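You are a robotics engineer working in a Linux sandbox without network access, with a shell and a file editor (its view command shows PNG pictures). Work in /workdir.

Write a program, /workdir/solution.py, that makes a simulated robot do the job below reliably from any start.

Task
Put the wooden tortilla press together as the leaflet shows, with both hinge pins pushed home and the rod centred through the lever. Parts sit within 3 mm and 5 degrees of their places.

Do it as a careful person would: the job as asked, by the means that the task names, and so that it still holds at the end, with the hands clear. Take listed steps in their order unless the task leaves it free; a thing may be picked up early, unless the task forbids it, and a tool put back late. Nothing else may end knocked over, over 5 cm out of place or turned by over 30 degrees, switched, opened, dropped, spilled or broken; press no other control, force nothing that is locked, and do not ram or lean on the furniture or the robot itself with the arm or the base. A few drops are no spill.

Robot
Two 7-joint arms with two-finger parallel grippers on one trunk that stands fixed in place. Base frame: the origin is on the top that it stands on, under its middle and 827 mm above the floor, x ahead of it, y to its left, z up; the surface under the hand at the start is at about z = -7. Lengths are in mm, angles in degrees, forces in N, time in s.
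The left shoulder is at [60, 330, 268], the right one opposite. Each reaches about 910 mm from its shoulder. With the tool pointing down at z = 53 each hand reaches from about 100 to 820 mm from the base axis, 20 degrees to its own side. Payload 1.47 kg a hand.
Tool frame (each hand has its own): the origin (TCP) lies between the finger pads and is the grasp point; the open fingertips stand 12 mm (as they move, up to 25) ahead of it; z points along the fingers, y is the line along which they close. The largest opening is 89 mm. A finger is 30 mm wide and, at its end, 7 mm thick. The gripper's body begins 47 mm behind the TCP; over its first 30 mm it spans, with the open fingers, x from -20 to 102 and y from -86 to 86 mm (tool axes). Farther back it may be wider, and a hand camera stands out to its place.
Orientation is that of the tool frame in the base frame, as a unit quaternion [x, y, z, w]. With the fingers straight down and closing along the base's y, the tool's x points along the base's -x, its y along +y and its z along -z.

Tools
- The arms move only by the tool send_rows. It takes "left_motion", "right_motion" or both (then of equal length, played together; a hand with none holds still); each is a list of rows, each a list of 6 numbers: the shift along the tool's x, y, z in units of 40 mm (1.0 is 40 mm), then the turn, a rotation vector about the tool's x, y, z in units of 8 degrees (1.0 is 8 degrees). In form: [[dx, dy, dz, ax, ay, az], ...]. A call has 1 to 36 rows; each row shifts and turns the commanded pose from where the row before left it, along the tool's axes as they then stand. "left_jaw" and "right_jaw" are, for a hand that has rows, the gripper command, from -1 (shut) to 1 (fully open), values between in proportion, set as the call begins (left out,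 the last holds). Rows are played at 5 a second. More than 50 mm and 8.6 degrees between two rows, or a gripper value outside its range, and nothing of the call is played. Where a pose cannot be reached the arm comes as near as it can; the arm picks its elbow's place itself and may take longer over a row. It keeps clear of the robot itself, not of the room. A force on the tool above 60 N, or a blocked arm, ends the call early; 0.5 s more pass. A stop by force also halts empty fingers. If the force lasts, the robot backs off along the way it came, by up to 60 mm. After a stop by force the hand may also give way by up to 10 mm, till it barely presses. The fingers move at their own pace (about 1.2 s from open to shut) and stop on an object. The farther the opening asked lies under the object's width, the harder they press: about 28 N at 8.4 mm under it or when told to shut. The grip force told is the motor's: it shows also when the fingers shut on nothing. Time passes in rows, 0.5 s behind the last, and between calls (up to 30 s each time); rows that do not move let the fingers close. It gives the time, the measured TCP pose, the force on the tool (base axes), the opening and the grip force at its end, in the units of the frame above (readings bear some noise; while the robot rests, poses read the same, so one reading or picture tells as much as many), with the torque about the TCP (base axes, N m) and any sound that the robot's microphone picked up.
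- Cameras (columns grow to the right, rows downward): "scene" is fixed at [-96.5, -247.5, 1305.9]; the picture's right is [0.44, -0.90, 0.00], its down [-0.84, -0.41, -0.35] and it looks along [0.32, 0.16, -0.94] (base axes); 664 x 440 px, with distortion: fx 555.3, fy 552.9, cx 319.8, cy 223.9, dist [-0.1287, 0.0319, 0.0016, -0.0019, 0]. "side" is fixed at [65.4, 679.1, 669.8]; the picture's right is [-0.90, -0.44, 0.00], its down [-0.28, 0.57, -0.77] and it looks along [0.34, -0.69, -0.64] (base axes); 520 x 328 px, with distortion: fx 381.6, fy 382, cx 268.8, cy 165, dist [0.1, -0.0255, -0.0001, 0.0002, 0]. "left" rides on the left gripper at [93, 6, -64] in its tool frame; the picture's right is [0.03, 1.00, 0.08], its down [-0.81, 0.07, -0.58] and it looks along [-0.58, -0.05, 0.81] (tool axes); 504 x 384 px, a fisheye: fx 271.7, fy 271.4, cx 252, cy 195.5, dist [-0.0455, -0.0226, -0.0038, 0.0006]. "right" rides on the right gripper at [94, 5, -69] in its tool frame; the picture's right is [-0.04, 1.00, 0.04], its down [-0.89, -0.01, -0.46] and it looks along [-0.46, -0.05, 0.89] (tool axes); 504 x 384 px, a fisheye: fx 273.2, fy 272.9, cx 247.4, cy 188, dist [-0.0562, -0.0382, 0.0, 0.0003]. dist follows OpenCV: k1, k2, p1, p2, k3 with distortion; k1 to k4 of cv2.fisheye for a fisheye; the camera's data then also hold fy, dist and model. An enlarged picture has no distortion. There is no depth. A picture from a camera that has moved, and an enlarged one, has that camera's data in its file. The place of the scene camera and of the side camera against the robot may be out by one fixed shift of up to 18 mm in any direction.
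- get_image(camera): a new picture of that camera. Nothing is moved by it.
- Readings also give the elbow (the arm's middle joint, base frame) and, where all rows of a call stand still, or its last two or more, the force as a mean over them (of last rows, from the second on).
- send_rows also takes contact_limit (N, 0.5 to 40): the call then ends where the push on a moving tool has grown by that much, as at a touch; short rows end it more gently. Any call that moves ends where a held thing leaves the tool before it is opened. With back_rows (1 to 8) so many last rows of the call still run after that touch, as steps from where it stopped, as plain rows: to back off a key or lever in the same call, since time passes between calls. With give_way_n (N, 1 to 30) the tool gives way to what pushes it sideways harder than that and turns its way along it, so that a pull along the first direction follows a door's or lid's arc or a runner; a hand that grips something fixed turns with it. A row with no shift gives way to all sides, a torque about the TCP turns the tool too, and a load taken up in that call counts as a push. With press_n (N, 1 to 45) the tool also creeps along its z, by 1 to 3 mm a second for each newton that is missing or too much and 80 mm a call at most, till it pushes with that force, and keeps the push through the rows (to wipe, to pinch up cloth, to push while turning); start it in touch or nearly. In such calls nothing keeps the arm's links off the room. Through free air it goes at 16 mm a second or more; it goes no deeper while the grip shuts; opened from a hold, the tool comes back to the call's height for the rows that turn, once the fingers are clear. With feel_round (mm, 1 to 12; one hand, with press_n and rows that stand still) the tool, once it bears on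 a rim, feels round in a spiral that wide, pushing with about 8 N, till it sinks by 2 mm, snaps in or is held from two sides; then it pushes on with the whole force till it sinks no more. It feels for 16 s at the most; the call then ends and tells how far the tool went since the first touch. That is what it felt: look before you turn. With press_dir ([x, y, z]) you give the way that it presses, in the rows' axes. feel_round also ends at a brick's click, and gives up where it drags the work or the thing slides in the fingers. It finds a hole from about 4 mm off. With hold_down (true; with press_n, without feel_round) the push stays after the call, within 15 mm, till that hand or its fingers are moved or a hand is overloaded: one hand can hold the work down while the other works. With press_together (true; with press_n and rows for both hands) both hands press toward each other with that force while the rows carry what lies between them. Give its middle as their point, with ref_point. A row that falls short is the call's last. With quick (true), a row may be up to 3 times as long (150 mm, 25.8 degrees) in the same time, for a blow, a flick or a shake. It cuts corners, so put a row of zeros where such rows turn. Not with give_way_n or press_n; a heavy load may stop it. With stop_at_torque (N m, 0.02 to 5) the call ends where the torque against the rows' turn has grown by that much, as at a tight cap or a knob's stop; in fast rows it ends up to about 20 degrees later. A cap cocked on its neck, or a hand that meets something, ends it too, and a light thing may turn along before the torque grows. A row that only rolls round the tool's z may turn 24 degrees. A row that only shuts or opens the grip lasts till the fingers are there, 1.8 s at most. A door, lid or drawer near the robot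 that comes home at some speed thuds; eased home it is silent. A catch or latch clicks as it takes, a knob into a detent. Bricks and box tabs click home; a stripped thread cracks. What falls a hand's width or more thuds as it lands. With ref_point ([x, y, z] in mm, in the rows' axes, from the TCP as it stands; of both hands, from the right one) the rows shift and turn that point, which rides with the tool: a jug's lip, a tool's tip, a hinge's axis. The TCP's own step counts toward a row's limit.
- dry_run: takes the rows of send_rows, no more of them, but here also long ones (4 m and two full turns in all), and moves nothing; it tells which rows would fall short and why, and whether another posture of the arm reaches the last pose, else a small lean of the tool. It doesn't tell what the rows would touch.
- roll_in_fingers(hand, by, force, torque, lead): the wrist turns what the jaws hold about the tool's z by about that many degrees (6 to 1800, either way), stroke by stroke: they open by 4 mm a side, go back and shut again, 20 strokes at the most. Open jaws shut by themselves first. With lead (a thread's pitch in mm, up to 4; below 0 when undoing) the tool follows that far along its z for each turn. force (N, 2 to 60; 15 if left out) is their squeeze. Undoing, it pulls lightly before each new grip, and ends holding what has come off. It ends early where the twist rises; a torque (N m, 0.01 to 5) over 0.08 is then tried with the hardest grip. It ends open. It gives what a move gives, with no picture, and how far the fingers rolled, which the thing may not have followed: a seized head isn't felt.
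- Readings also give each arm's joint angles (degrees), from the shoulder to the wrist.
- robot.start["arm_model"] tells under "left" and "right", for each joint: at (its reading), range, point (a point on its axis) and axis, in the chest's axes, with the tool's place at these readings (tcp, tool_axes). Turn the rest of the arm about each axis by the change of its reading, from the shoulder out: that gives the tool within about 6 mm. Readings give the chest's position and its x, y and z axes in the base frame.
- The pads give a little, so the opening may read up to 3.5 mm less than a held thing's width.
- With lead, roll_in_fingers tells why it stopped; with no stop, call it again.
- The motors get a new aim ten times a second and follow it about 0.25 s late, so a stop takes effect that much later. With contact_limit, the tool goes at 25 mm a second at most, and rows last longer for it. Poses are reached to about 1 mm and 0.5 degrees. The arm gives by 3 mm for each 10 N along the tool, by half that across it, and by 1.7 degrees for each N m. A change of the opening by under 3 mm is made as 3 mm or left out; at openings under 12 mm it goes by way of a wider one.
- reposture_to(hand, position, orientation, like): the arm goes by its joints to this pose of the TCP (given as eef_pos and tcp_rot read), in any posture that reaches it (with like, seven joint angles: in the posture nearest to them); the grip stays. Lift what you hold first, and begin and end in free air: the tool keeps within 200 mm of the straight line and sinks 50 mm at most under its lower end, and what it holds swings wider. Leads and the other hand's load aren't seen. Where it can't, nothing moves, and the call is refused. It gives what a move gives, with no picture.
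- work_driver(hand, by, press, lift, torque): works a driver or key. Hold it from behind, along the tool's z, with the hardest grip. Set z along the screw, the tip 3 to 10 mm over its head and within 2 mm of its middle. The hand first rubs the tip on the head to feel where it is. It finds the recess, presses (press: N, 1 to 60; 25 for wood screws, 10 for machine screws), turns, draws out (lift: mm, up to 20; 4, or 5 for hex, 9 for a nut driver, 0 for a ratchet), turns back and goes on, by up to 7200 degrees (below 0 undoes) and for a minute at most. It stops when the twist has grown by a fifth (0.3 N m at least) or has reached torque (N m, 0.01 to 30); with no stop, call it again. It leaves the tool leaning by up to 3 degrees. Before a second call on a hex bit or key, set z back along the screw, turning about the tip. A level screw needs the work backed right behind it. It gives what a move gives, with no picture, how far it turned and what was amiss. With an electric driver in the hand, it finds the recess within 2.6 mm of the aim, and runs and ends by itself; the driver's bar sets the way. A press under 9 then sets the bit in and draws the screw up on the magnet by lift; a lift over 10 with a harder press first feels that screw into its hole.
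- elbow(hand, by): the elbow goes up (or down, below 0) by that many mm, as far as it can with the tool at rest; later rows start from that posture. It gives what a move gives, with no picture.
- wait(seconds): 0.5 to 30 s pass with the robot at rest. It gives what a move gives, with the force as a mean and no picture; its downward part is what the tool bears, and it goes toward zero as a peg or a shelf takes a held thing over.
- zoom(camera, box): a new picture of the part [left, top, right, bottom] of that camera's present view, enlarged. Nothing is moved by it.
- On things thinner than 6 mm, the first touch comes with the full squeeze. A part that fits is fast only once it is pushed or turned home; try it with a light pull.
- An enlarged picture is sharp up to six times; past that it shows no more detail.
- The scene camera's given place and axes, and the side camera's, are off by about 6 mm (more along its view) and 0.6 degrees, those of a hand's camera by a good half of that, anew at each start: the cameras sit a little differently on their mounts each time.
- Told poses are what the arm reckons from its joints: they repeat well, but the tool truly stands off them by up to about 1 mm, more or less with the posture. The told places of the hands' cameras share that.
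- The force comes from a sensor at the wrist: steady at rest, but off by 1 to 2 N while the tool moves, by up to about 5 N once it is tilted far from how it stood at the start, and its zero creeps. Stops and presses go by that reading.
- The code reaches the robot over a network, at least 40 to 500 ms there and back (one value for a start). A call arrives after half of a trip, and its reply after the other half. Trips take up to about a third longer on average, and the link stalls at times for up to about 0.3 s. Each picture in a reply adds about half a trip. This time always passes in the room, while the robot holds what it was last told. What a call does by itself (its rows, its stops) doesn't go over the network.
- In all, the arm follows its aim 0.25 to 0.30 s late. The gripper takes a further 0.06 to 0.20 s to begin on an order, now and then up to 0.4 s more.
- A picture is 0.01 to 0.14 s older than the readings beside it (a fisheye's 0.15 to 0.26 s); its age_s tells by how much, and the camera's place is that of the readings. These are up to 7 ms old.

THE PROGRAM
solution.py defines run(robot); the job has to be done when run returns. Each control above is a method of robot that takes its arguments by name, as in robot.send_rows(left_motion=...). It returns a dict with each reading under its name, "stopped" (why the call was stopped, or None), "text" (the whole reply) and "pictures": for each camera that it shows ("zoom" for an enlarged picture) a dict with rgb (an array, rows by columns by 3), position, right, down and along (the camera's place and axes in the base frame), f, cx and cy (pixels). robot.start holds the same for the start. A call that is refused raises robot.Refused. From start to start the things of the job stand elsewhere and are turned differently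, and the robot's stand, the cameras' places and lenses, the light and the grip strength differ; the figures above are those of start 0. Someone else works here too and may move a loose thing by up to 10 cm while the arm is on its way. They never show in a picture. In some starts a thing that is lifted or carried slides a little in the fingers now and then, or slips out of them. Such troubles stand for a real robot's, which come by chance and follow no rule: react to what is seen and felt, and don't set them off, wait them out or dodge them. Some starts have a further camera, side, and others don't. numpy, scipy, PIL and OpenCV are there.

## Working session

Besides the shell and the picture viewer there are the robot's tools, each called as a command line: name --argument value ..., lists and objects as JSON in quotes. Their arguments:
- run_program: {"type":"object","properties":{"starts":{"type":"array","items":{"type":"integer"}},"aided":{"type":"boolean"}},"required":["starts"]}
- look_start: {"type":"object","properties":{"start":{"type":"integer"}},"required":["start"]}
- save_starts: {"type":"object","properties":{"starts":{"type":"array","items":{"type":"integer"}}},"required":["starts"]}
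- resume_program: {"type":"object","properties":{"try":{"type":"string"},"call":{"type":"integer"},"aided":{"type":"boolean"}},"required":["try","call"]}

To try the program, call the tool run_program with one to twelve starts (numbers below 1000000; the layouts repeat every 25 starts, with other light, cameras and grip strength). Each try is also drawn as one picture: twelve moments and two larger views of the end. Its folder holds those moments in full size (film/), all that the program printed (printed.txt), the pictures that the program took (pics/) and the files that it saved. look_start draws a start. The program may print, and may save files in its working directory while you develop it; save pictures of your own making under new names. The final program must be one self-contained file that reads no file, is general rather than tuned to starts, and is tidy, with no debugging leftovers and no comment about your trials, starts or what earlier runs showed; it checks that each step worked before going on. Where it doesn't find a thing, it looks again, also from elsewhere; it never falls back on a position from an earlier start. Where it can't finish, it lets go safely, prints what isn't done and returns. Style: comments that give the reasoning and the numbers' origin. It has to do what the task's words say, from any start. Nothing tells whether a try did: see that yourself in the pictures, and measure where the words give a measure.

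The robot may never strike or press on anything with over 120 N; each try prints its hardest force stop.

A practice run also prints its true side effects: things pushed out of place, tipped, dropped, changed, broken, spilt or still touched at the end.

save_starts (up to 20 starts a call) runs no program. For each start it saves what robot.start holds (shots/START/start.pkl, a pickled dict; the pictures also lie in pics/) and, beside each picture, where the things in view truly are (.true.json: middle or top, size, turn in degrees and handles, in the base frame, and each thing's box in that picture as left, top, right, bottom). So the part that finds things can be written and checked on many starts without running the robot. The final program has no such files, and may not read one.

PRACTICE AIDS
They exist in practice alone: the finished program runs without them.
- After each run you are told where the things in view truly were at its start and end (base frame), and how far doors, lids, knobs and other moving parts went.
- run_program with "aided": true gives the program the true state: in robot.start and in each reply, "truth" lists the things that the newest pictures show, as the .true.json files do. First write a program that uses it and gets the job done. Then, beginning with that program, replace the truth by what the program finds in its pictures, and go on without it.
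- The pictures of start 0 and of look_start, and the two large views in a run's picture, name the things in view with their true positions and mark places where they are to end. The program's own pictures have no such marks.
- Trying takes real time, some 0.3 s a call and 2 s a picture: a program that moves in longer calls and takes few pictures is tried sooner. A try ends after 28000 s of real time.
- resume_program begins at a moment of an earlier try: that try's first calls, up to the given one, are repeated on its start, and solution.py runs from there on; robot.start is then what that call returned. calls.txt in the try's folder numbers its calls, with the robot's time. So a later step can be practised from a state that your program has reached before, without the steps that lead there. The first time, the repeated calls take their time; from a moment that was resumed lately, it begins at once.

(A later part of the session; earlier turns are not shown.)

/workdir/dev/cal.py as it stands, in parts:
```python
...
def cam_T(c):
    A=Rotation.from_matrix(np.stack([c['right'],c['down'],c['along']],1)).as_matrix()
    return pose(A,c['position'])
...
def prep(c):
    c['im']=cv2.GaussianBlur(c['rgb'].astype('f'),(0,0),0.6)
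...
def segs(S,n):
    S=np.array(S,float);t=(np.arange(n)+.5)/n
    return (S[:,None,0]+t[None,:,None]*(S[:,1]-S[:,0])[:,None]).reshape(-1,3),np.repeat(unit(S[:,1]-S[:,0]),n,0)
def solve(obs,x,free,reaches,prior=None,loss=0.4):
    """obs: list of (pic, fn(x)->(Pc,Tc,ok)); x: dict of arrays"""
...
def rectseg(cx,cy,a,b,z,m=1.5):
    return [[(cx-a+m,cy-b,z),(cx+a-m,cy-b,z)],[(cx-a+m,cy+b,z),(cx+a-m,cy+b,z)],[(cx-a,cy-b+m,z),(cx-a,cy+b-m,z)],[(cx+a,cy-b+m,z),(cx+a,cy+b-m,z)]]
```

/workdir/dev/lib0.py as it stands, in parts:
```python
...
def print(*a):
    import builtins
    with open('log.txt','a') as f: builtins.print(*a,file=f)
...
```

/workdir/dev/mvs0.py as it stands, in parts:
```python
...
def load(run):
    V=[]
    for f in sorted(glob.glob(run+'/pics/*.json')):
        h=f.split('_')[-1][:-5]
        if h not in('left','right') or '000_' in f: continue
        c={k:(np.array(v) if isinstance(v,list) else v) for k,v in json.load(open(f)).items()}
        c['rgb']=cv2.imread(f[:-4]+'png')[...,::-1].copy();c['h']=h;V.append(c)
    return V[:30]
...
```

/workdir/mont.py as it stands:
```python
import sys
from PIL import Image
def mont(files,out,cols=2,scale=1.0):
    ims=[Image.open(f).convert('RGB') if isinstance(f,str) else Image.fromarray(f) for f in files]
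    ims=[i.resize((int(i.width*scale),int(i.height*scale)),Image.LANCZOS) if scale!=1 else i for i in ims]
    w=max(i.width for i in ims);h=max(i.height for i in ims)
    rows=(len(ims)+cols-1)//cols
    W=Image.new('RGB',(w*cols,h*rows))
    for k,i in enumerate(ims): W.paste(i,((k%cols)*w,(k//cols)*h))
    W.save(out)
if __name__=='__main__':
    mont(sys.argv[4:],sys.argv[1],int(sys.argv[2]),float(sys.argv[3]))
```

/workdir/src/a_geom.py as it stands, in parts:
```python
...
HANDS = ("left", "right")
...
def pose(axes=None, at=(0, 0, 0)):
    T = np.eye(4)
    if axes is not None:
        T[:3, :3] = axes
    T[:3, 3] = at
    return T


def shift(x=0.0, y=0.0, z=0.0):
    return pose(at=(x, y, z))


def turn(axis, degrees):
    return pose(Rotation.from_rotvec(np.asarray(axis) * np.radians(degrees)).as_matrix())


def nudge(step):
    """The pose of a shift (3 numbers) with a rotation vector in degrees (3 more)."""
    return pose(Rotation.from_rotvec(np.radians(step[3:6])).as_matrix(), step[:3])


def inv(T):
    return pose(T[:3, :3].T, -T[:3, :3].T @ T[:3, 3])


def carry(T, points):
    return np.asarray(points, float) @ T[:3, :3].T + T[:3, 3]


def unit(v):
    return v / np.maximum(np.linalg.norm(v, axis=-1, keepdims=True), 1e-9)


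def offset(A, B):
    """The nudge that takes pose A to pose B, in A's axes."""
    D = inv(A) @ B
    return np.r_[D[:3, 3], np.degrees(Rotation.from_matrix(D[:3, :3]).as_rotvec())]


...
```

View /workdir/v/a.png

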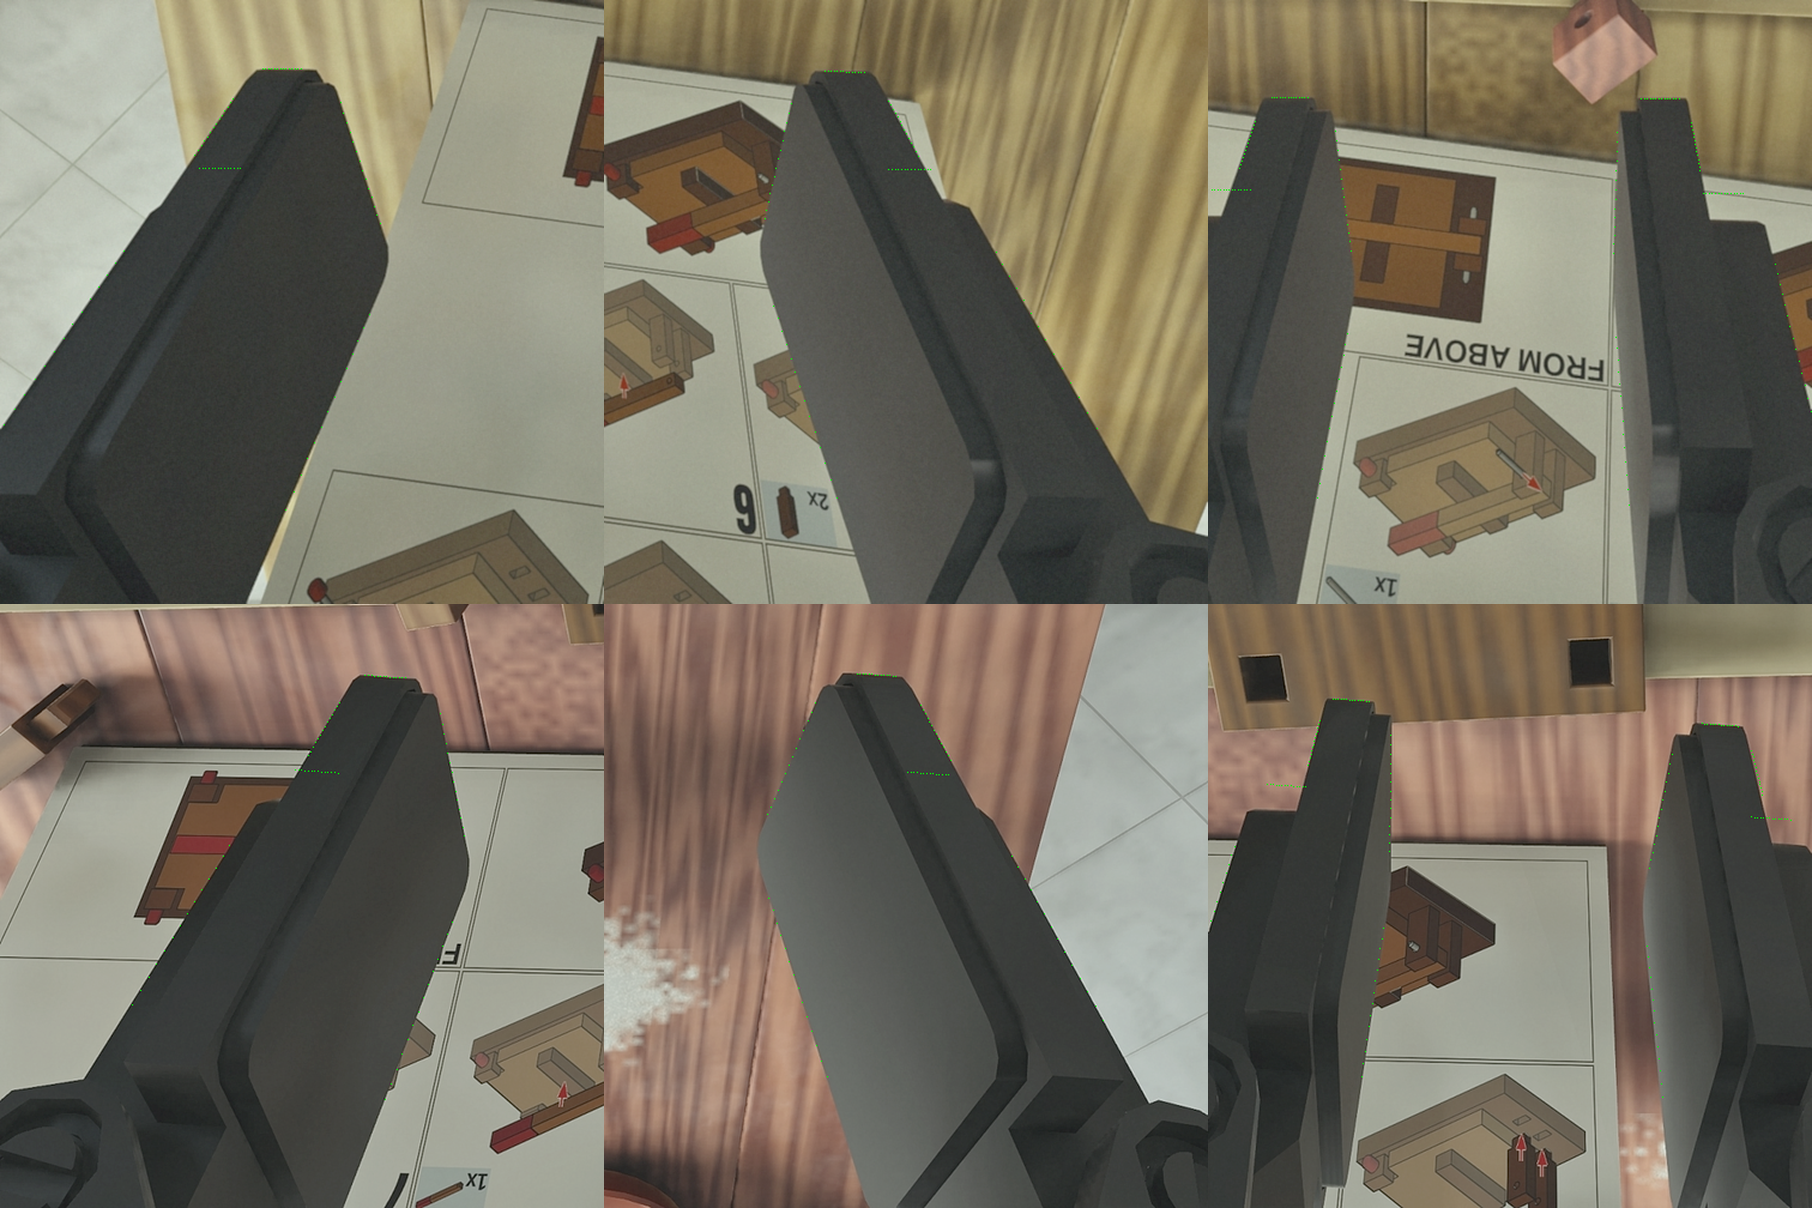

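```bash
cd /workdir; cat > dev/cal3.py <<'E'
exec(open('dev/cal.py').read())
sys.path.insert(0,'.');from mont import mont
np.set_printoptions(suppress=True,linewidth=160)
A=pickle.load(open('dev/cal1.pkl','rb'))
def finger(m,w):
    t,bx,by,a,c,cr,c2,z,a2=m
    S=[]
    for sg in(-1,1):
        y=lambda d:sg*(w/2+d)
        S+=[[(15,y(t),z-4),(15,y(t),z-11)],[(bx,y(by),z-14),(bx,y(by),z-30)],
            [(10,y(a),z-c),(-10,y(a),z-c)],[(-15+c2,y(a),z-5),(-15+c2,y(a),z-25)],
            [(15-cr,y(2.4),z-cr),(15-cr,y(t-.6),z-cr)]]
    return segs(S,14)
def model(x,s):
    m=x['dim'];S=rectseg(0,0,90,m[8],15)
    P,T=segs(S,30);S=[]
    for sg in(-1,1): S+=rectseg(sg*m[0],m[1],m[2],m[3],15)+rectseg(sg*m[4],m[5],m[6],m[7],15)
    P2,T2=segs(S,5)
    return np.r_[P,P2]*s,np.r_[T,T2]
x=dict(m=np.array([7,6.9,14,0.05,-.6,.25,-.6,12.5,0]),dim=np.array([68.2,110.7,8.5,10.5,23,-111.7,6.5,12.5,135]))
init={'0left':[-0.43,-3.11,1.46,-0.08,0.29,0.16],'0right':[2.65,0.33,10.55,0.1,0.23,-0.34],'3left':[-3.1,-2.75,-2.34,0.4,0.59,-0.07],'3right':[-1.01,1.94,8.87,-0.04,0.04,-0.34],'4left':[0.66,-0.78,0.93,0.1,-0.28,0.31],'4right':[1.02,1.15,-3.2,-0.25,-0.11,-0.36]}
obs=[];keys=[];FO={};bk=[]
for st in(0,3,4):
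    d=pickle.load(open(f'runs/007_start{st}/data.pkl','rb'))
    tr=[t for t in json.load(open(f'shots/{st}/pics/000_scene.true.json'))['things']]
    t=[t for t in tr if t['name']=='press base'][0];B0=pose(at=t['centre'])@turn(Z,t['yaw'])
    x[f'b{st}']=np.r_[A[st]['b'],A[st]['s']];bk.append(f'b{st}')
    for h in HANDS:
        Ms=[inv(pose(Rotation.from_quat(e['read'][h+'_tcp_rot']).as_matrix(),e['read'][h+'_eef_pos']))@cam_T(e['pic']) for e in d if e['h']==h]
        M0=Ms[0]@nudge(np.mean([offset(Ms[0],M) for M in Ms],0))
        k=f'{st}{h}';x[k]=np.array(init[k]);keys.append(k);FO[k]=[];x['f'+k]=np.zeros(4)
        for j,e in enumerate([e for e in d if e['h']==h]):
            c=e['pic'];prep(c)
            if j>=12: continue
            if e['tag']=='finger':
                def fn(x,full,M0=M0,k=k,w=e['read'][h+'_width']):
                    M=inv(M0@nudge(x[k]));P,T=finger(x['m'],w)
                    return carry(M,P)/[1,1,1+x['f'+k][3]/100],T@M[:3,:3].T,np.ones(len(P),bool)
                FO[k].append((c,fn))
            else:
                def fn(x,full,T0=cam_T(c),k=k,B0=B0,b=f'b{st}'):
                    M=inv(T0@nudge(x[k]))@pose(at=x['f'+k][:3])@B0@nudge(x[b]);P,T=model(x,x[b][6])
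                    return carry(M,P)/[1,1,1+x['f'+k][3]/100],T@M[:3,:3].T,np.ones(len(P),bool)
            obs.append((c,fn))
x0=dict(x)
pr=lambda y:np.concatenate([y['f'+k]/[.3,.3,.3,1] for k in keys]+[(y['m']-x0['m'])/[1,2,1,1,2,1,2,2,.3]])
x=solve(obs,x,keys+['f'+k for k in keys]+bk+['m','dim'],[2,1.2,.8],prior=pr)
print(x['m'].round(2),x['dim'].round(2))
for b in bk: print(x[b].round(4))
print(np.round([np.median(abs(r)) for r in x['_res']],2))
for k in keys:
    y=dict(x);y['f'+k]=np.zeros(4)
    y=solve(FO[k],y,[k],[.6,.4,.3],prior=lambda y:y[k]/[4,4,4,.3,.3,.3]*.3)
    print(k,x[k].round(2),x['f'+k].round(2),'fingers only diff',(y[k]-x[k]).round(2),np.round([np.median(abs(r)) for r in y['_res']],2))
E
export OMP_NUM_THREADS=1; time python3 dev/cal3.py
```

```text
[ 7.77  6.88 14.82  0.86  0.3   0.82 -1.36 12.48 -0.  ] [  68.27  111.07    8.65   10.72   22.87 -112.16    6.67   12.71  135.38]
[59.5849  3.276  -0.4013  0.0675 -0.014   0.1829  0.9851]
[ -7.1826 -44.7975  -0.9124   0.021   -0.1135  -0.2609   0.971 ]
[ 0.0013 -0.1373 -0.3248  0.0355  0.2576  0.1071  0.935 ]
[0.39 0.14 0.27 0.33 0.18 0.75 0.19 0.23 0.73 0.22 0.13 0.17 0.34 0.3  0.17 0.25 0.14 0.35 0.28 0.25 0.2  0.38 0.04 0.08 0.15 0.27 0.23 0.36 0.15 0.12 0.12
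 0.22 0.35 0.22 0.14 0.16 0.23 0.29 0.39 0.32 0.18 0.08 0.32 0.24 0.19 0.37 0.15 0.12 1.05 0.34 0.62 0.16 0.31 0.37 0.31 0.17 0.6  0.9  0.09 0.08 0.44 0.22
 0.22 0.36 0.3  0.3  0.19 0.28 0.69 0.33 0.05 0.12]
0left [-0.27 -2.87 -1.16 -0.13  0.2   0.19] [-0.04 59.41 -0.03  0.17] fingers only diff [-0.45 -0.03  0.17 -0.01  0.19 -0.04] [0.08 0.07]
0right [ 2.83  0.4   7.94  0.11  0.16 -0.3 ] [ 0.29 58.8   0.03  0.09] fingers only diff [ 0.09  0.1   0.04  0.06 -0.04  0.  ] [0.03 0.06]
3left [-2.38 -2.63 -4.68  0.32  0.21 -0.01] [45.44 -1.48  0.46 -0.15] fingers only diff [-0.26  0.19 -0.22  0.1   0.12  0.  ] [0.1  0.12]
3right [-0.58  2.    6.6  -0.11 -0.15 -0.29] [44.53  0.01 -0.03 -0.11] fingers only diff [-0.42  0.24 -0.23  0.14  0.18 -0.05] [0.08 0.1 ]
4left [ 0.76 -0.44 -1.33  0.11 -0.34  0.33] [ 0.12 -0.02 -0.06 -0.19] fingers only diff [-0.06 -0.15 -0.14 -0.09  0.03  0.  ] [0.08 0.1 ]
4right [ 0.89  1.26 -5.72 -0.27  0.04 -0.4 ] [-0.12  0.73  0.06 -0.13] fingers only diff [ 0.36  0.19 -0.16  0.1  -0.15  0.05] [0.05 0.08]
real	0m22.441s
user	0m22.015s
sys	0m0.373s
```

save_starts --starts '[25,28,29,34,59,1009]'

```text
shots/25: start.pkl, pics/000_scene.true.json, pics/000_right.true.json, pics/000_left.true.json, pics/000_side.true.json
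shots/28: start.pkl, pics/000_scene.true.json, pics/000_right.true.json, pics/000_left.true.json, pics/000_side.true.json
shots/29: start.pkl, pics/000_scene.true.json, pics/000_right.true.json, pics/000_left.true.json, pics/000_side.true.json
shots/34: start.pkl, pics/000_scene.true.json, pics/000_right.true.json, pics/000_left.true.json, pics/000_side.true.json
start 59: the simulator could not run this start; take another
start 1009: the simulator could not run this start; take another
```

```bash
cd /workdir
python3 - <<'E'
import json,pickle
for i in (0,25,3,28,9,34,59,1009):
    T=sorted(json.load(open(f'shots/{i}/pics/000_scene.true.json'))['things'],key=lambda t:t['name'])
    S=pickle.load(open(f'shots/{i}/start.pkl','rb'))
    print(i,list(S['pictures']),S['left_eef_pos'],[(t['centre'],t['yaw'],t['tilt'],t['size'][0]) for t in T if t['name'] in('hinge pin','press base')])
E
python3 mont.py v/a.png 3 1 shots/{25,28,29,34,59,1009}/pics/000_scene.png
```

```text
0 ['scene', 'right', 'left', 'side'] [389.7, 40.0, 306.1] [([373.0, 351.0, 10.0], -23.0, 11, 65.0), ([425.0, -227.0, 10.0], -131.0, 11, 65.0), ([342.0, 4.0, 18.0], -93.0, 0, 178.0)]
25 ['scene', 'right', 'left', 'side'] [390.0, 41.3, 322.6] [([373.0, 351.0, 10.0], -23.0, 11, 65.0), ([425.0, -227.0, 10.0], -131.0, 11, 65.0), ([342.0, 4.0, 18.0], -93.0, 0, 178.0)]
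3 ['scene', 'right', 'left', 'side'] [462.8, 2.9, 290.1] [([434.0, 351.0, 12.0], -90.0, 11, 64.0), ([466.0, -229.0, 12.0], 138.0, 11, 64.0), ([369.0, 65.0, 20.0], -82.0, 0, 176.0)]
28 ['scene', 'right', 'left', 'side'] [462.7, 4.5, 260.8] [([434.0, 351.0, 12.0], -90.0, 11, 64.0), ([466.0, -229.0, 12.0], 138.0, 11, 64.0), ([369.0, 65.0, 20.0], -82.0, 0, 176.0)]
9 ['scene', 'right', 'left', 'side'] [384.0, 76.3, 286.1] [([498.0, 185.0, 6.0], -165.0, 7, 63.0), ([445.0, -362.0, -3.0], -171.0, 117, 63.0), ([267.0, 33.0, 14.0], 7.0, 0, 171.0)]
34 ['scene', 'right', 'left', 'side'] [462.6, 17.6, 295.0] [([498.0, 185.0, 6.0], -165.0, 7, 63.0), ([444.0, -357.0, -3.0], -173.0, 81, 63.0), ([267.0, 33.0, 14.0], 7.0, 0, 171.0)]Traceback (most recent call last):
  File "<stdin>", line 3, in <module>
FileNotFoundError: [Errno 2] No such file or directory: 'shots/59/pics/000_scene.true.json'
Traceback (most recent call last):
  File "/workdir/mont.py", line 12, in <module>
    mont(sys.argv[4:],sys.argv[1],int(sys.argv[2]),float(sys.argv[3]))
    ~~~~^^^^^^^^^^^^^^^^^^^^^^^^^^^^^^^^^^^^^^^^^^^^^^^^^^^^^^^^^^^^^^
  File "/workdir/mont.py", line 4, in mont
    ims=[Image.open(f).convert('RGB') if isinstance(f,str) else Image.fromarray(f) for f in files]
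         ~~~~~~~~~~^^^
FileNotFoundError: [Errno 2] No such file or directory: 'shots/59/pics/000_scene.png'
```

View /workdir/v/a.png

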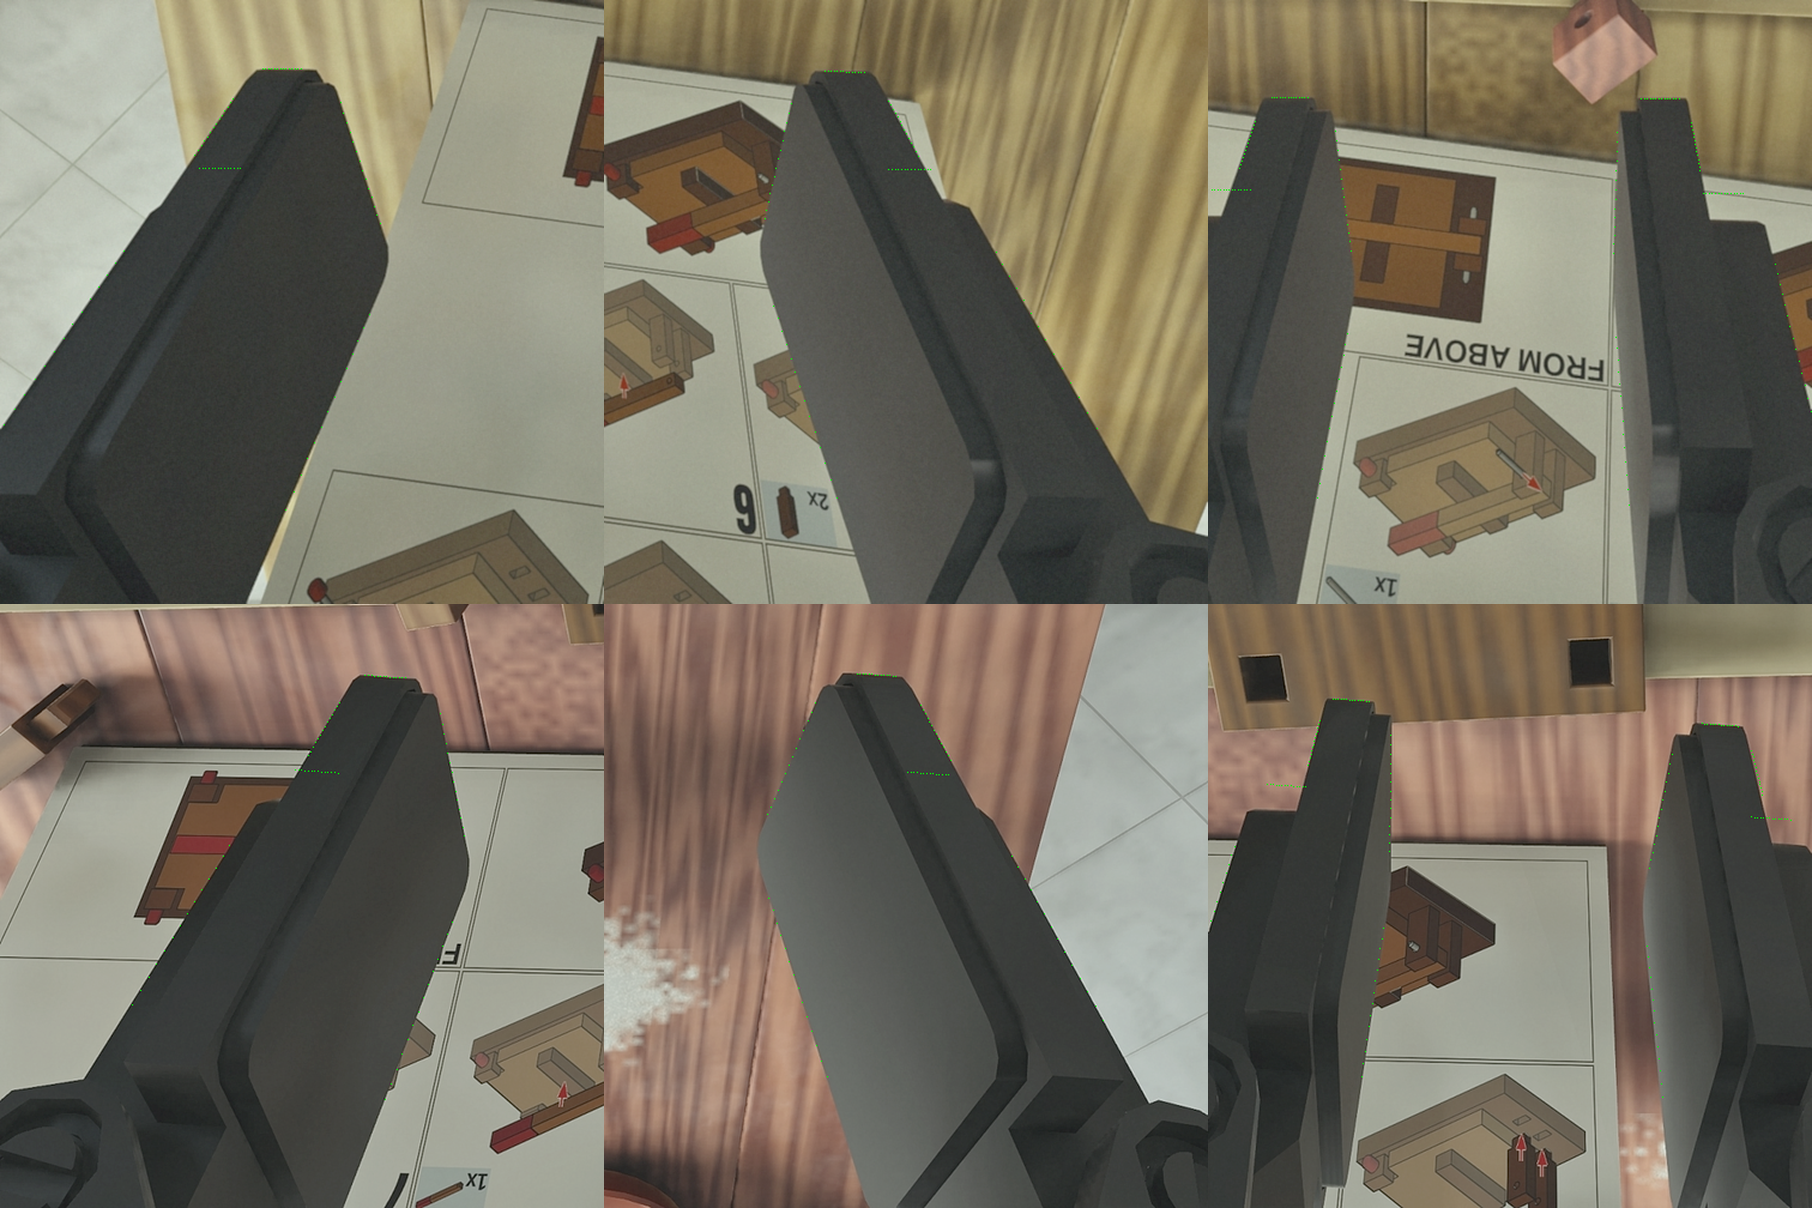

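```bash
cd /workdir; python3 - <<'E'
import pickle
for i in list(range(12))+[25,28,29,34]:
    S=pickle.load(open(f'shots/{i}/start.pkl','rb'));P=S['pictures']
    print(i,S['left_eef_pos'],S['right_eef_pos'],P['scene']['position'],P['side']['position'] if 'side' in P else None,P['left']['rgb'].shape[:2],P['left']['f'],P['left']['model'])
E
cat > src/c_arm.py <<'E'


# ---------------------------------------------------------------------------
# Arm kinematics
# ---------------------------------------------------------------------------

class Arm:
    """Kinematics from robot.start["arm_model"]. Left to itself the elbow wanders low and
    into joint limits, so each posture is chosen here and handed to reposture_to."""

    SWIVELS = np.arange(-75.0, 76.0, 15.0)  # tried values of joint 3, the spare freedom

    def __init__(self, model, chest):
        self.at = np.array(model["at"])
        self.low, self.high = np.array(model["range"]).T
        self.points = carry(chest, model["point"])
        self.axes = unit(np.array(model["axis"])) @ chest[:3, :3].T
        self.tool = chest @ pose(np.array(model["tool_axes"]).T, model["tcp"])
        self.cross = np.array([np.cross(np.eye(3), a) for a in self.axes])

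    def forward(self, q):
        """Tool poses, joint places and joint axes for a batch of postures."""
        angle = np.radians(np.atleast_2d(q) - self.at)[:, :, None, None]
        spins = np.eye(3) + np.sin(angle) * self.cross + (1 - np.cos(angle)) * (self.cross @ self.cross)
        R, t = np.tile(np.eye(3), (len(angle), 1, 1)), np.zeros((len(angle), 3))
        points, axes = [], []
        for j in range(7):
            points.append(R @ self.points[j] + t)
            axes.append(R @ self.axes[j])
            R = R @ spins[:, j]
            t = points[j] - R @ self.points[j]
        T = np.tile(np.eye(4), (len(angle), 1, 1))
        T[:, :3, :3], T[:, :3, 3] = R, t
        return T @ self.tool, np.stack(points, 1), np.stack(axes, 1)

    def _newton(self, q, goal, rounds):
        free = [0, 1, 3, 4, 5, 6]
        q = q.copy()
        for _ in range(rounds):
            T, points, axes = self.forward(q)
            twist = Rotation.from_matrix(goal[:3, :3] @ T[:, :3, :3].transpose(0, 2, 1)).as_rotvec()
            error = np.c_[(goal[:3, 3] - T[:, :3, 3]) / 300, twist]  # 300 mm weigh as a radian
            if np.abs(error).max() < 1e-4:
                break
            J = np.concatenate([np.cross(axes, T[:, None, :3, 3] - points) / 300, axes], 2)[:, free]
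            step = np.linalg.solve(J @ J.transpose(0, 2, 1) + 1e-3 * np.eye(6), J @ error[..., None])[..., 0]
            q[:, free] += np.degrees(step / np.maximum(1, np.abs(step).max(1, keepdims=True) / 0.5))
        return q, np.abs(error).max(1) < 3e-3

    def solve(self, path, near=None):
        """The best posture from which the poses of `path` can be passed in turn, and its
        cost; (None, inf) if there is none. `near` favours little joint travel."""
        reach = path[0][:2, 3] - self.points[0, :2]
        bearing = np.degrees(np.arctan2(reach[1], reach[0])) * self.axes[0, 2]
        q = np.array([[bearing - 0.8 * s, -15, s, 110, 0, 70, roll]
                      for s in self.SWIVELS for roll in (-90, 90)])
        cost = np.zeros(len(q))
        first = None
        for goal in path:
            q, reached = self._newton(q, goal, 25 if first is None else 8)
            if first is None:
                first = q = (q + 180) % 360 - 180
            margin = np.minimum(q - self.low, self.high - q)
            joints = self.forward(q)[1]
            elbow = joints[:, 3] - self.points[0]
            inward = np.maximum(0, -elbow[:, 1] * np.sign(self.points[0, 1]) - 120)
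            # Joint 4 under 30 degrees is an almost stretched arm, where rows go astray.
            here = (np.maximum(0, 1 - margin / 45) ** 2).sum(1) * 3 + (q[:, 2] / 70) ** 2 \
                + (inward / 150) ** 2 + np.maximum(0, (55 - q[:, 3]) / 20) ** 2
            good = reached & (margin.min(1) > 7) & (q[:, 3] > 30) & (joints[:, 3, 2] > 270)
            cost = np.maximum(cost, np.where(good, here, np.inf))
        if near is not None:
            cost = cost + np.abs(first - near).max(1) / 200
        best = cost.argmin()
        return (first[best], cost[best]) if np.isfinite(cost[best]) else (None, np.inf)
E
cat > dev/t_ik.py <<'E'
import pickle,time
for f in('a_geom','c_arm'): exec(open(f'src/{f}.py').read())
np.set_printoptions(suppress=True,linewidth=160,precision=1)
S=pickle.load(open('shots/0/start.pkl','rb'))
ch=pose(np.array(S['chest axes']).T,S['chest position'])
A={h:Arm(S['arm_model'][h],ch) for h in HANDS}
d=pickle.load(open('runs/007_start0/data.pkl','rb'))
print(np.max([gap(A[e['h']].forward(e['read'][e['h']+'_joint angles'])[0][0],pose(Rotation.from_quat(e['read'][e['h']+'_tcp_rot']).as_matrix(),e['read'][e['h']+'_eef_pos'])) for e in d],0))
D=pose(np.diag([-1.,1,-1]))
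t=time.time()
for x in(130,250,400,550,650):
    print(x,[''.join('x' if c==np.inf else str(min(9,int(c))) for c in [A['right'].solve([shift(x,y,z)@turn(Z,a)@D for z in(200,20)])[1] for a in range(0,360,30)]) for y in(-420,-330,-150,0,150,300)])
print((time.time()-t)/360)
print(A['left'].solve([shift(350,100,200)@D]),A['right'].solve([shift(350,-100,200)@D]))
E
python3 dev/t_ik.py
```

```text
0 [389.7, 40.0, 306.1] [438.8, -292.0, 282.0] [ -96.5 -247.5 1305.9] [ 65.4 679.1 669.8] (384, 504) 271.7 fisheye
1 [461.1, 31.2, 276.0] [464.5, -375.8, 260.9] [ 245.   -48.8 1059.2] [  60.6 1022.3  846. ] (384, 504) 272.5 fisheye
2 [462.5, -11.3, 311.3] [456.8, -352.7, 291.6] [   5.2 -185.3 1014.4] [933.2 375.1 699.4] (384, 504) 272.7 fisheye
3 [462.8, 2.9, 290.1] [433.4, -329.5, 289.8] [ 283.4 -217.9 1058.4] [ 183.2 -745.4  645.3] (384, 504) 263.6 fisheye
4 [389.3, 44.9, 339.6] [369.0, -279.5, 340.0] [-14.  -83.2 998.8] [212.  713.4 681.4] (384, 504) 266.6 fisheye
5 [390.2, 32.9, 301.0] [368.2, -280.2, 321.4] [ 187.7  -48.7 1057.5] [  -12.7 -1016.6   780.4] (384, 504) 263.8 fisheye
6 [463.5, 8.6, 298.2] [364.9, -412.7, 319.4] [ 431.9 -178.9 1071.9] [ 404.3 1047.8  797.2] (384, 504) 280.0 fisheye
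7 [389.9, 39.9, 283.1] [465.0, -441.2, 271.5] [ 573.9 -280.3  949.7] [ -21.2 -585.8  752.6] (384, 504) 267.4 fisheye
8 [450.7, 105.6, 278.9] [374.5, -347.5, 339.7] [  62.8 -103.4  982.6] [ 834.9 -618.5  609.2] (384, 504) 273.2 fisheye
9 [384.0, 76.3, 286.1] [391.8, -305.2, 348.6] [  71.8 -156.  1003.6] [ 803.1 -268.   832.2] (384, 504) 261.3 fisheye
10 [390.2, 34.6, 330.3] [440.6, -464.9, 293.7] [ -37.8  -41.5 1017.2] [135.5 629.6 747.3] (384, 504) 264.6 fisheye
11 [456.2, 79.3, 259.0] [479.8, -417.7, 286.6] [ 130.7   95.  1076. ] [  78.4 -741.1  723.4] (384, 504) 276.1 fisheye
25 [390.0, 41.3, 322.6] [347.2, -305.3, 342.4] [  95.9 -263.3  979.8] [ 897.7 -122.7  762.9] (384, 504) 255.1 fisheye
28 [462.7, 4.5, 260.8] [433.8, -329.9, 260.5] [ 232.1  -32.3 1432.4] [    4.3 -1165.1   405.8] (384, 504) 263.9 fisheye
29 [387.5, 57.6, 342.3] [449.3, -371.9, 296.2] [ 139.  -169.3 1041.1] [183.5 724.8 663. ] (384, 504) 277.6 fisheye
34 [462.6, 17.6, 295.0] [405.7, -377.1, 281.3] [ 115.7  -34.6 1020.8] [  -50.8 -1148.2   417.1] (384, 504) 266.9 fisheye
[0.6 0.2]
130 ['xxxxxxxxxxxx', 'xxxxxxxxxxxx', 'xxxxxxxxxxxx', '002x00000000', '001200000000', '000200000000']
250 ['xxxxxxxxxxxx', 'xxxxxxxxxxxx', '122111111111', '00x000000000', '001100000000', '001100000000']
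400 ['200000000002', 'x10000000001', '0x0000000000', '011000000000', '001000000000', 'xxxxxxxxxxxx']
550 ['100000000001', '300000000000', '110000000000', '010000000000', '011000000000', 'xxxxxxxxxxxx']
650 ['100000000000', '100000000000', '010000000000', '020000000000', 'xxxxxxxxxxxx', 'xxxxxxxxxxxx']
0.007304072380065918
(array([  54.3,  -17.9,  -15. ,  139.4,   -5.4,   58.1, -137.1]), np.float64(0.1381539445512936)) (array([  54.3,  -17.9,  -15. ,  139.4,   -5.4,   58.1, -137.1]), np.float64(0.1376379144865712))
```

```bash
cd /workdir; cat > dev/t_box.py <<'E'
import pickle,numpy as np,cv2
S=pickle.load(open('shots/0/start.pkl','rb'))
d=pickle.load(open('runs/007_start0/data.pkl','rb'))
for e in d[8:14]:
    c=S['pictures'][e['h']];l,t,r,b=e['box'];z=e['pic']
    K=np.array([[c['f'],0,c['cx']],[0,c['fy'],c['cy']],[0,0,1]])
    u=cv2.fisheye.undistortPoints(np.array([[[l,t],[r,t],[l,b],[r,b]]]),K,c['dist'])[0]
    print(((u.max(0)+u.min(0))/2).round(3),np.ptp(u,axis=0).round(3),round((252-z['cx'])/z['f'],3),round((252-z['cy'])/z['f'],3),round(504/z['f'],3))
E
python3 dev/t_box.py; python3 mont.py v/a.png 3 1 shots/{1,5,28,2,8,9}/pics/000_side.png
```

```text
[-0.006 -0.241] [1.024 0.985] -0.005 -0.24 1.024
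[ 0.006 -0.242] [1.02  0.982] 0.006 -0.242 1.02
[-0.487  0.558] [0.571 0.594] -0.487 0.558 0.595
[0.545 0.581] [0.632 0.645] 0.545 0.581 0.645
[0.025 0.626] [1.421 0.992] 0.026 0.622 1.422
[0.017 0.444] [0.549 0.581] 0.017 0.443 0.583
```

View /workdir/v/a.png

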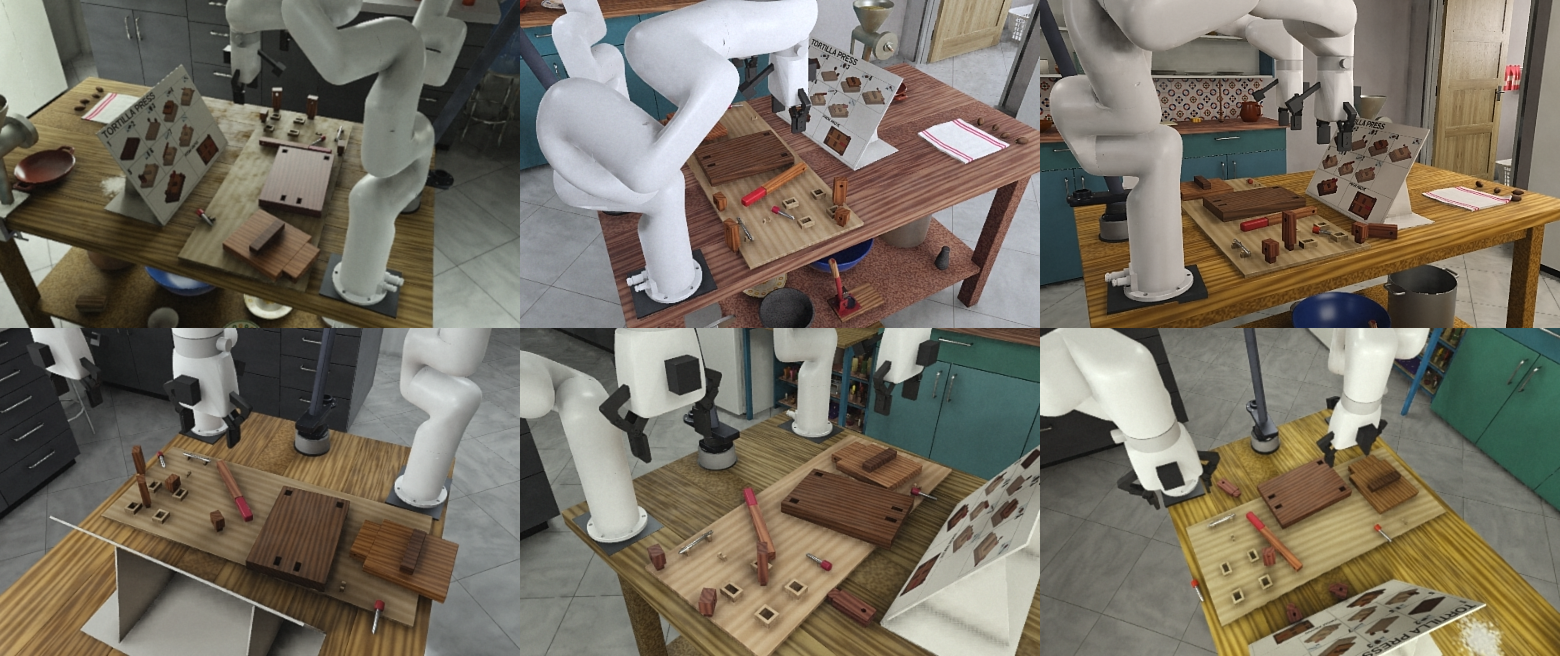

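```bash
cd /workdir; cat > dev/collect.py <<'E'
import pickle,time
def log(*a):
    with open('log.txt','a') as f: print(*a,file=f)
DOWN=pose(np.diag([-1.,1,-1]))
def cam_T(c): return pose(Rotation.from_matrix(np.stack([c['right'],c['down'],c['along']],1)).as_matrix(),c['position'])
class H:
    def __init__(s,robot,h,data):
        S=robot.start;s.r=robot;s.h=h;s.data=data;s.last=S;s.sg=1 if h=='left' else -1
        s.arm=Arm(S['arm_model'][h],pose(np.array(S['chest axes']).T,S['chest position']))
        c=S['pictures'][h];s.M=inv(s.T)@cam_T(c);s.K=np.array([[c['f'],0,c['cx']],[0,c['fy'],c['cy']],[0,0,1]]);s.dist=c['dist']
    @property
    def T(s): return pose(Rotation.from_quat(s.last[s.h+'_tcp_rot']).as_matrix(),s.last[s.h+'_eef_pos'])
    @property
    def q(s): return np.array(s.last[s.h+'_joint angles'])
    def go(s,T,legs=1):
        q,c=s.arm.solve([T],s.q);q0=s.q;t=time.time()
        if q is None: log('no ik',T[:3,3]);return False
        for k in range(1,legs+1):
            qq=q0+(q-q0)*k/legs;G=T if k==legs else s.arm.forward(qq)[0][0]
            try: s.last=s.r.reposture_to(hand=s.h,position=G[:3,3].tolist(),orientation=Rotation.from_matrix(G[:3,:3]).as_quat().tolist(),like=qq.tolist())
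            except s.r.Refused as e: log('refused',e,G[:3,3],qq);return False
        e0=offset(T,s.T)
        s.last=s.r.wait(seconds=.5)
        log(s.h,T[:3,3].round(),e0.round(2),offset(T,s.T).round(2),'dq',(s.q-q).round(),'travel',abs(q-q0).max().round(),s.last['time_s'],round(time.time()-t,1))
        return True
    def zoom(s,tag,P,half):
        p=carry(inv(s.T@s.M),P);c=p[:2]/p[2]
        u=cv2.fisheye.distortPoints(np.array([[c-[half,0],c+[half,0]]]),s.K,s.dist)[0]
        box=np.clip([u[0,0],u[:,1].min()-4,u[1,0],u[:,1].max()+4],0,[504,376,504,384]).tolist()
        z=s.r.zoom(camera=s.h,box=box)['pictures']['zoom']
        s.data.append(dict(tag=tag,h=s.h,pic=z,read={k:v for k,v in s.last.items() if k not in('pictures','truth','arm_model')}))
def run(robot):
    data=[];hs={h:H(robot,h,data) for h in HANDS}
    ray=turn(Y,-18)[:3,2]
    park=lambda a:shift(100,a.sg*800,250)@turn(Z,a.sg*120)@DOWN
    try:
        hs['right'].go(park(hs['right']),2)
        for h in HANDS:
            a=hs[h];first=True
            rows=[(540,0,[70,220,360]),(375,15,[360,220,70]),(210,20,[70,220,360])]
            if h=='right': rows=[(x,l,y[::-1]) for x,l,y in rows]
            for x,lean,ys in rows:
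                for y in ys:
                    R=turn(Y,lean)@DOWN;tgt=np.array([x,a.sg*y,0.])
                    T=pose(R[:3,:3],tgt-R[:3,:3]@(ray*400+a.M[:3,3]))
                    if a.go(T,2 if first else 1): a.zoom('survey',tgt,.56)
                    first=False
                    if x==540 and y==220:
                        for s in(-1,1): a.zoom('finger',carry(a.T,[0,s*47,0]),.3)
            if h=='left': a.go(park(a),2)
    finally: pickle.dump(dict(data=data,start=robot.start),open('data.pkl','wb'))
E
cat src/a_geom.py src/c_arm.py dev/collect.py > solution.py
```

```text
(no output)
```

run_program --starts '[9]' --aided true

```text
start 9: the program ran to its end; ended at 100 s after 66 calls; force stops 0; side effects: none; picture: runs/009_start9/film.png
truly, at the start (base frame, mm): press base middle [267.0, 33.0, 14.0], turned 7.0 degrees; short hinge post middle [598.0, -153.0, 2.0], turned -179.0 degrees; tall lever post middle [154.0, -186.0, 0.0], turned 127.0 degrees; hinge pin middle [498.0, 185.0, 6.0], turned -165.0 degrees; short hinge post middle [592.0, -20.0, 2.0], turned -79.0 degrees; tall lever post middle [453.0, -161.0, 43.0], turned 168.0 degrees; hinge pin middle [445.0, -362.0, -3.0], turned -171.0 degrees; pressing plate middle [329.0, 278.0, 22.0], turned 97.0 degrees; press lever middle [390.0, -127.0, 10.0], turned 108.0 degrees; lever rod middle [270.0, -245.0, 13.0], turned 94.0 degrees; tortilla press board middle [373.0, 29.0, 2.0], turned -86.0 degrees; tortilla press leaflet middle [718.0, -74.0, 123.0], turned -90.0 degrees
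truly, at the end (base frame, mm): press base middle [267.0, 33.0, 14.0], turned 7.0 degrees; short hinge post middle [598.0, -153.0, 2.0], turned -179.0 degrees; tall lever post middle [154.0, -186.0, 0.0], turned 127.0 degrees; hinge pin middle [498.0, 185.0, 6.0], turned -165.0 degrees; short hinge post middle [592.0, -20.0, 2.0], turned -79.0 degrees; tall lever post middle [453.0, -161.0, 43.0], turned 168.0 degrees; hinge pin middle [445.0, -362.0, -3.0], turned -171.0 degrees; pressing plate middle [329.0, 278.0, 22.0], turned 97.0 degrees; press lever middle [390.0, -127.0, 10.0], turned 108.0 degrees; lever rod middle [270.0, -245.0, 13.0], turned 94.0 degrees; tortilla press board middle [373.0, 29.0, 2.0], turned -86.0 degrees
```

```bash
cd /workdir; cat runs/008_start9/log.txt | tr -s ' ' | cut -c1-200
```

```text
cat: runs/008_start9/log.txt: No such file or directory
```

```bash
cd /workdir; cat runs/009_start9/log.txt | tr -s ' ' | cut -c1-200
```

```text
right [ 100. -800. 250.] [-0.68 -0.18 0.3 0.16 -0.04 -0. ] [ 0.2 0.35 0.1 0.16 -0.04 -0.1 ] dq [ 5. 0. -5. -0. -0. 0. 0.] travel 149.0 5.7 4.8
left [505. 71. 312.] [ 0.59 -0.2 -0.08 -0.11 0. 0.23] [-0.31 0. 0.22 -0.11 0. 0.11] dq [ 1. 0. -1. -0. -0. 0. -0.] travel 27.0 9.3 3.7
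left [505. 221. 312.] [-0.11 -1.4 0.22 0.23 0. 0.11] [-0.01 -1.4 0.22 0.23 0. 0.11] dq [-6. 0. 6. -0. 1. -0. -0.] travel 18.0 12.5 2.8
left [505. 361. 312.] [-0.21 -0.3 -0.18 -0.11 0. 0.11] [-0.21 -0.3 -0.08 -0.11 0. 0.11] dq [ 0. 0. -0. -0. -0. -0. 0.] travel 332.0 22.1 8.6
left [422. 361. 310.] [ 0.09 -0.2 -0.17 -0.24 -0.3 0.08] [ 0.26 0.1 -0.02 -0.03 -0.05 0.23] dq [ 2. 1. -1. 0. -1. -0. 1.] travel 18.0 24.5 2.3
left [422. 221. 310.] [ 0.41 0.3 -0.18 0.01 -0.07 -0.11] [ 0.09 0.4 0.25 0.03 -0.07 -0.23] dq [-4. 1. 3. 0. 1. -0. -1.] travel 313.0 32.7 7.7
left [422. 71. 310.] [-0.08 -0.4 0.1 -0.21 0.06 -0.14] [ 0.04 0. 0.03 -0.21 0.06 -0.14] dq [ 0. 0. -0. -0. -0. 0. 0.] travel 57.0 36.0 2.6
left [283. 71. 305.] [ 0.72 0.4 0.66 -0.23 -0.08 -0.04] [ 0.31 -0.1 0.61 0. 0.04 0. ] dq [-1. -0. 1. 0. 0. -0. -0.] travel 25.0 38.6 2.3
left [283. 221. 305.] [-0.27 0.1 -0.45 -0.09 -0.08 -0.13] [-0.27 0.3 -0.45 -0.09 -0.08 -0.13] dq [-1. 0. 1. -0. 0. -0. -0.] travel 20.0 41.2 1.8
left [283. 361. 305.] [-0.03 0.4 0.07 0.09 0.04 0.13] [ 0.35 0.2 0.2 -0.13 -0.08 0.09] dq [-1. 1. 0. 0. 0. -0. -1.] travel 21.0 43.6 1.9
left [100. 800. 250.] [ 0.72 -0.85 0.2 -0.2 0.11 0.1 ] [ 0.76 -0.72 0.2 -0.2 0.11 0.1 ] dq [ 7. 0. -7. -0. -0. 0. 0.] travel 135.0 49.9 4.9
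right [ 509. -363. 312.] [ 0.59 -0.3 0.02 0. 0.11 0.23] [ 0.49 -0.2 -0.08 0. 0.11 0.11] dq [ 1. 0. -1. 0. -0. -0. 0.] travel 312.0 58.8 7.1
right [ 509. -223. 312.] [-0.11 -0.2 0.62 -0.11 -0.11 0.11] [-0.01 -0.1 0.52 -0.11 -0.11 0.11] dq [-1. 1. 1. 0. 1. -1. -1.] travel 317.0 67.0 7.0
right [509. -73. 312.] [-0.91 -0.1 0.22 -0.11 0.11 0.11] [-0.61 -0.1 -0.08 -0.23 0. 0.11] dq [-1. 0. 2. -0. -0. -0. 0.] travel 74.0 70.9 3.5
right [426. -73. 310.] [ 0.27 0.1 0.49 0.08 -0.18 0.24] [0.22 0.3 0.27 0.08 0.06 0.24] dq [ 0. 0. -0. -0. -0. 0. 0.] travel 14.0 73.3 2.2
right [ 426. -223. 310.] [ 0.18 0.1 0.05 -0.11 -0.07 -0.01] [ 0.18 0.2 0.05 -0.11 -0.07 -0.01] dq [-1. -0. 1. 0. 0. -0. -0.] travel 30.0 76.7 3.1
right [ 426. -363. 310.] [-1.15 0.6 -0.41 0.03 -0.05 -0.23] [-0.04 0.6 0.1 0.03 -0.05 -0.23] dq [ 2. 1. -1. 0. -1. -0. 1.] travel 325.0 85.2 7.1
right [ 288. -363. 304.] [-0.68 -0.4 0.06 0. 0.15 0. ] [-0.64 -0.3 -0.03 0. 0.15 0. ] dq [ 1. 1. -0. -0. -1. -0. 1.] travel 34.0 88.7 3.4
right [ 288. -223. 304.] [-0.35 0.2 -0.56 -0.21 -0.08 -0.15] [-0.31 0.1 -0.65 -0.23 -0.08 -0.04] dq [-2. 1. 1. 0. 1. -1. -2.] travel 265.0 96.0 7.0
right [288. -73. 304.] [ 0.01 -0.5 0.21 0. -0.08 0. ] [ 0.01 -0.6 0.21 0. -0.08 0. ] dq [-1. 0. 1. 0. 0. 0. -0.] travel 31.0 99.4 2.9
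```

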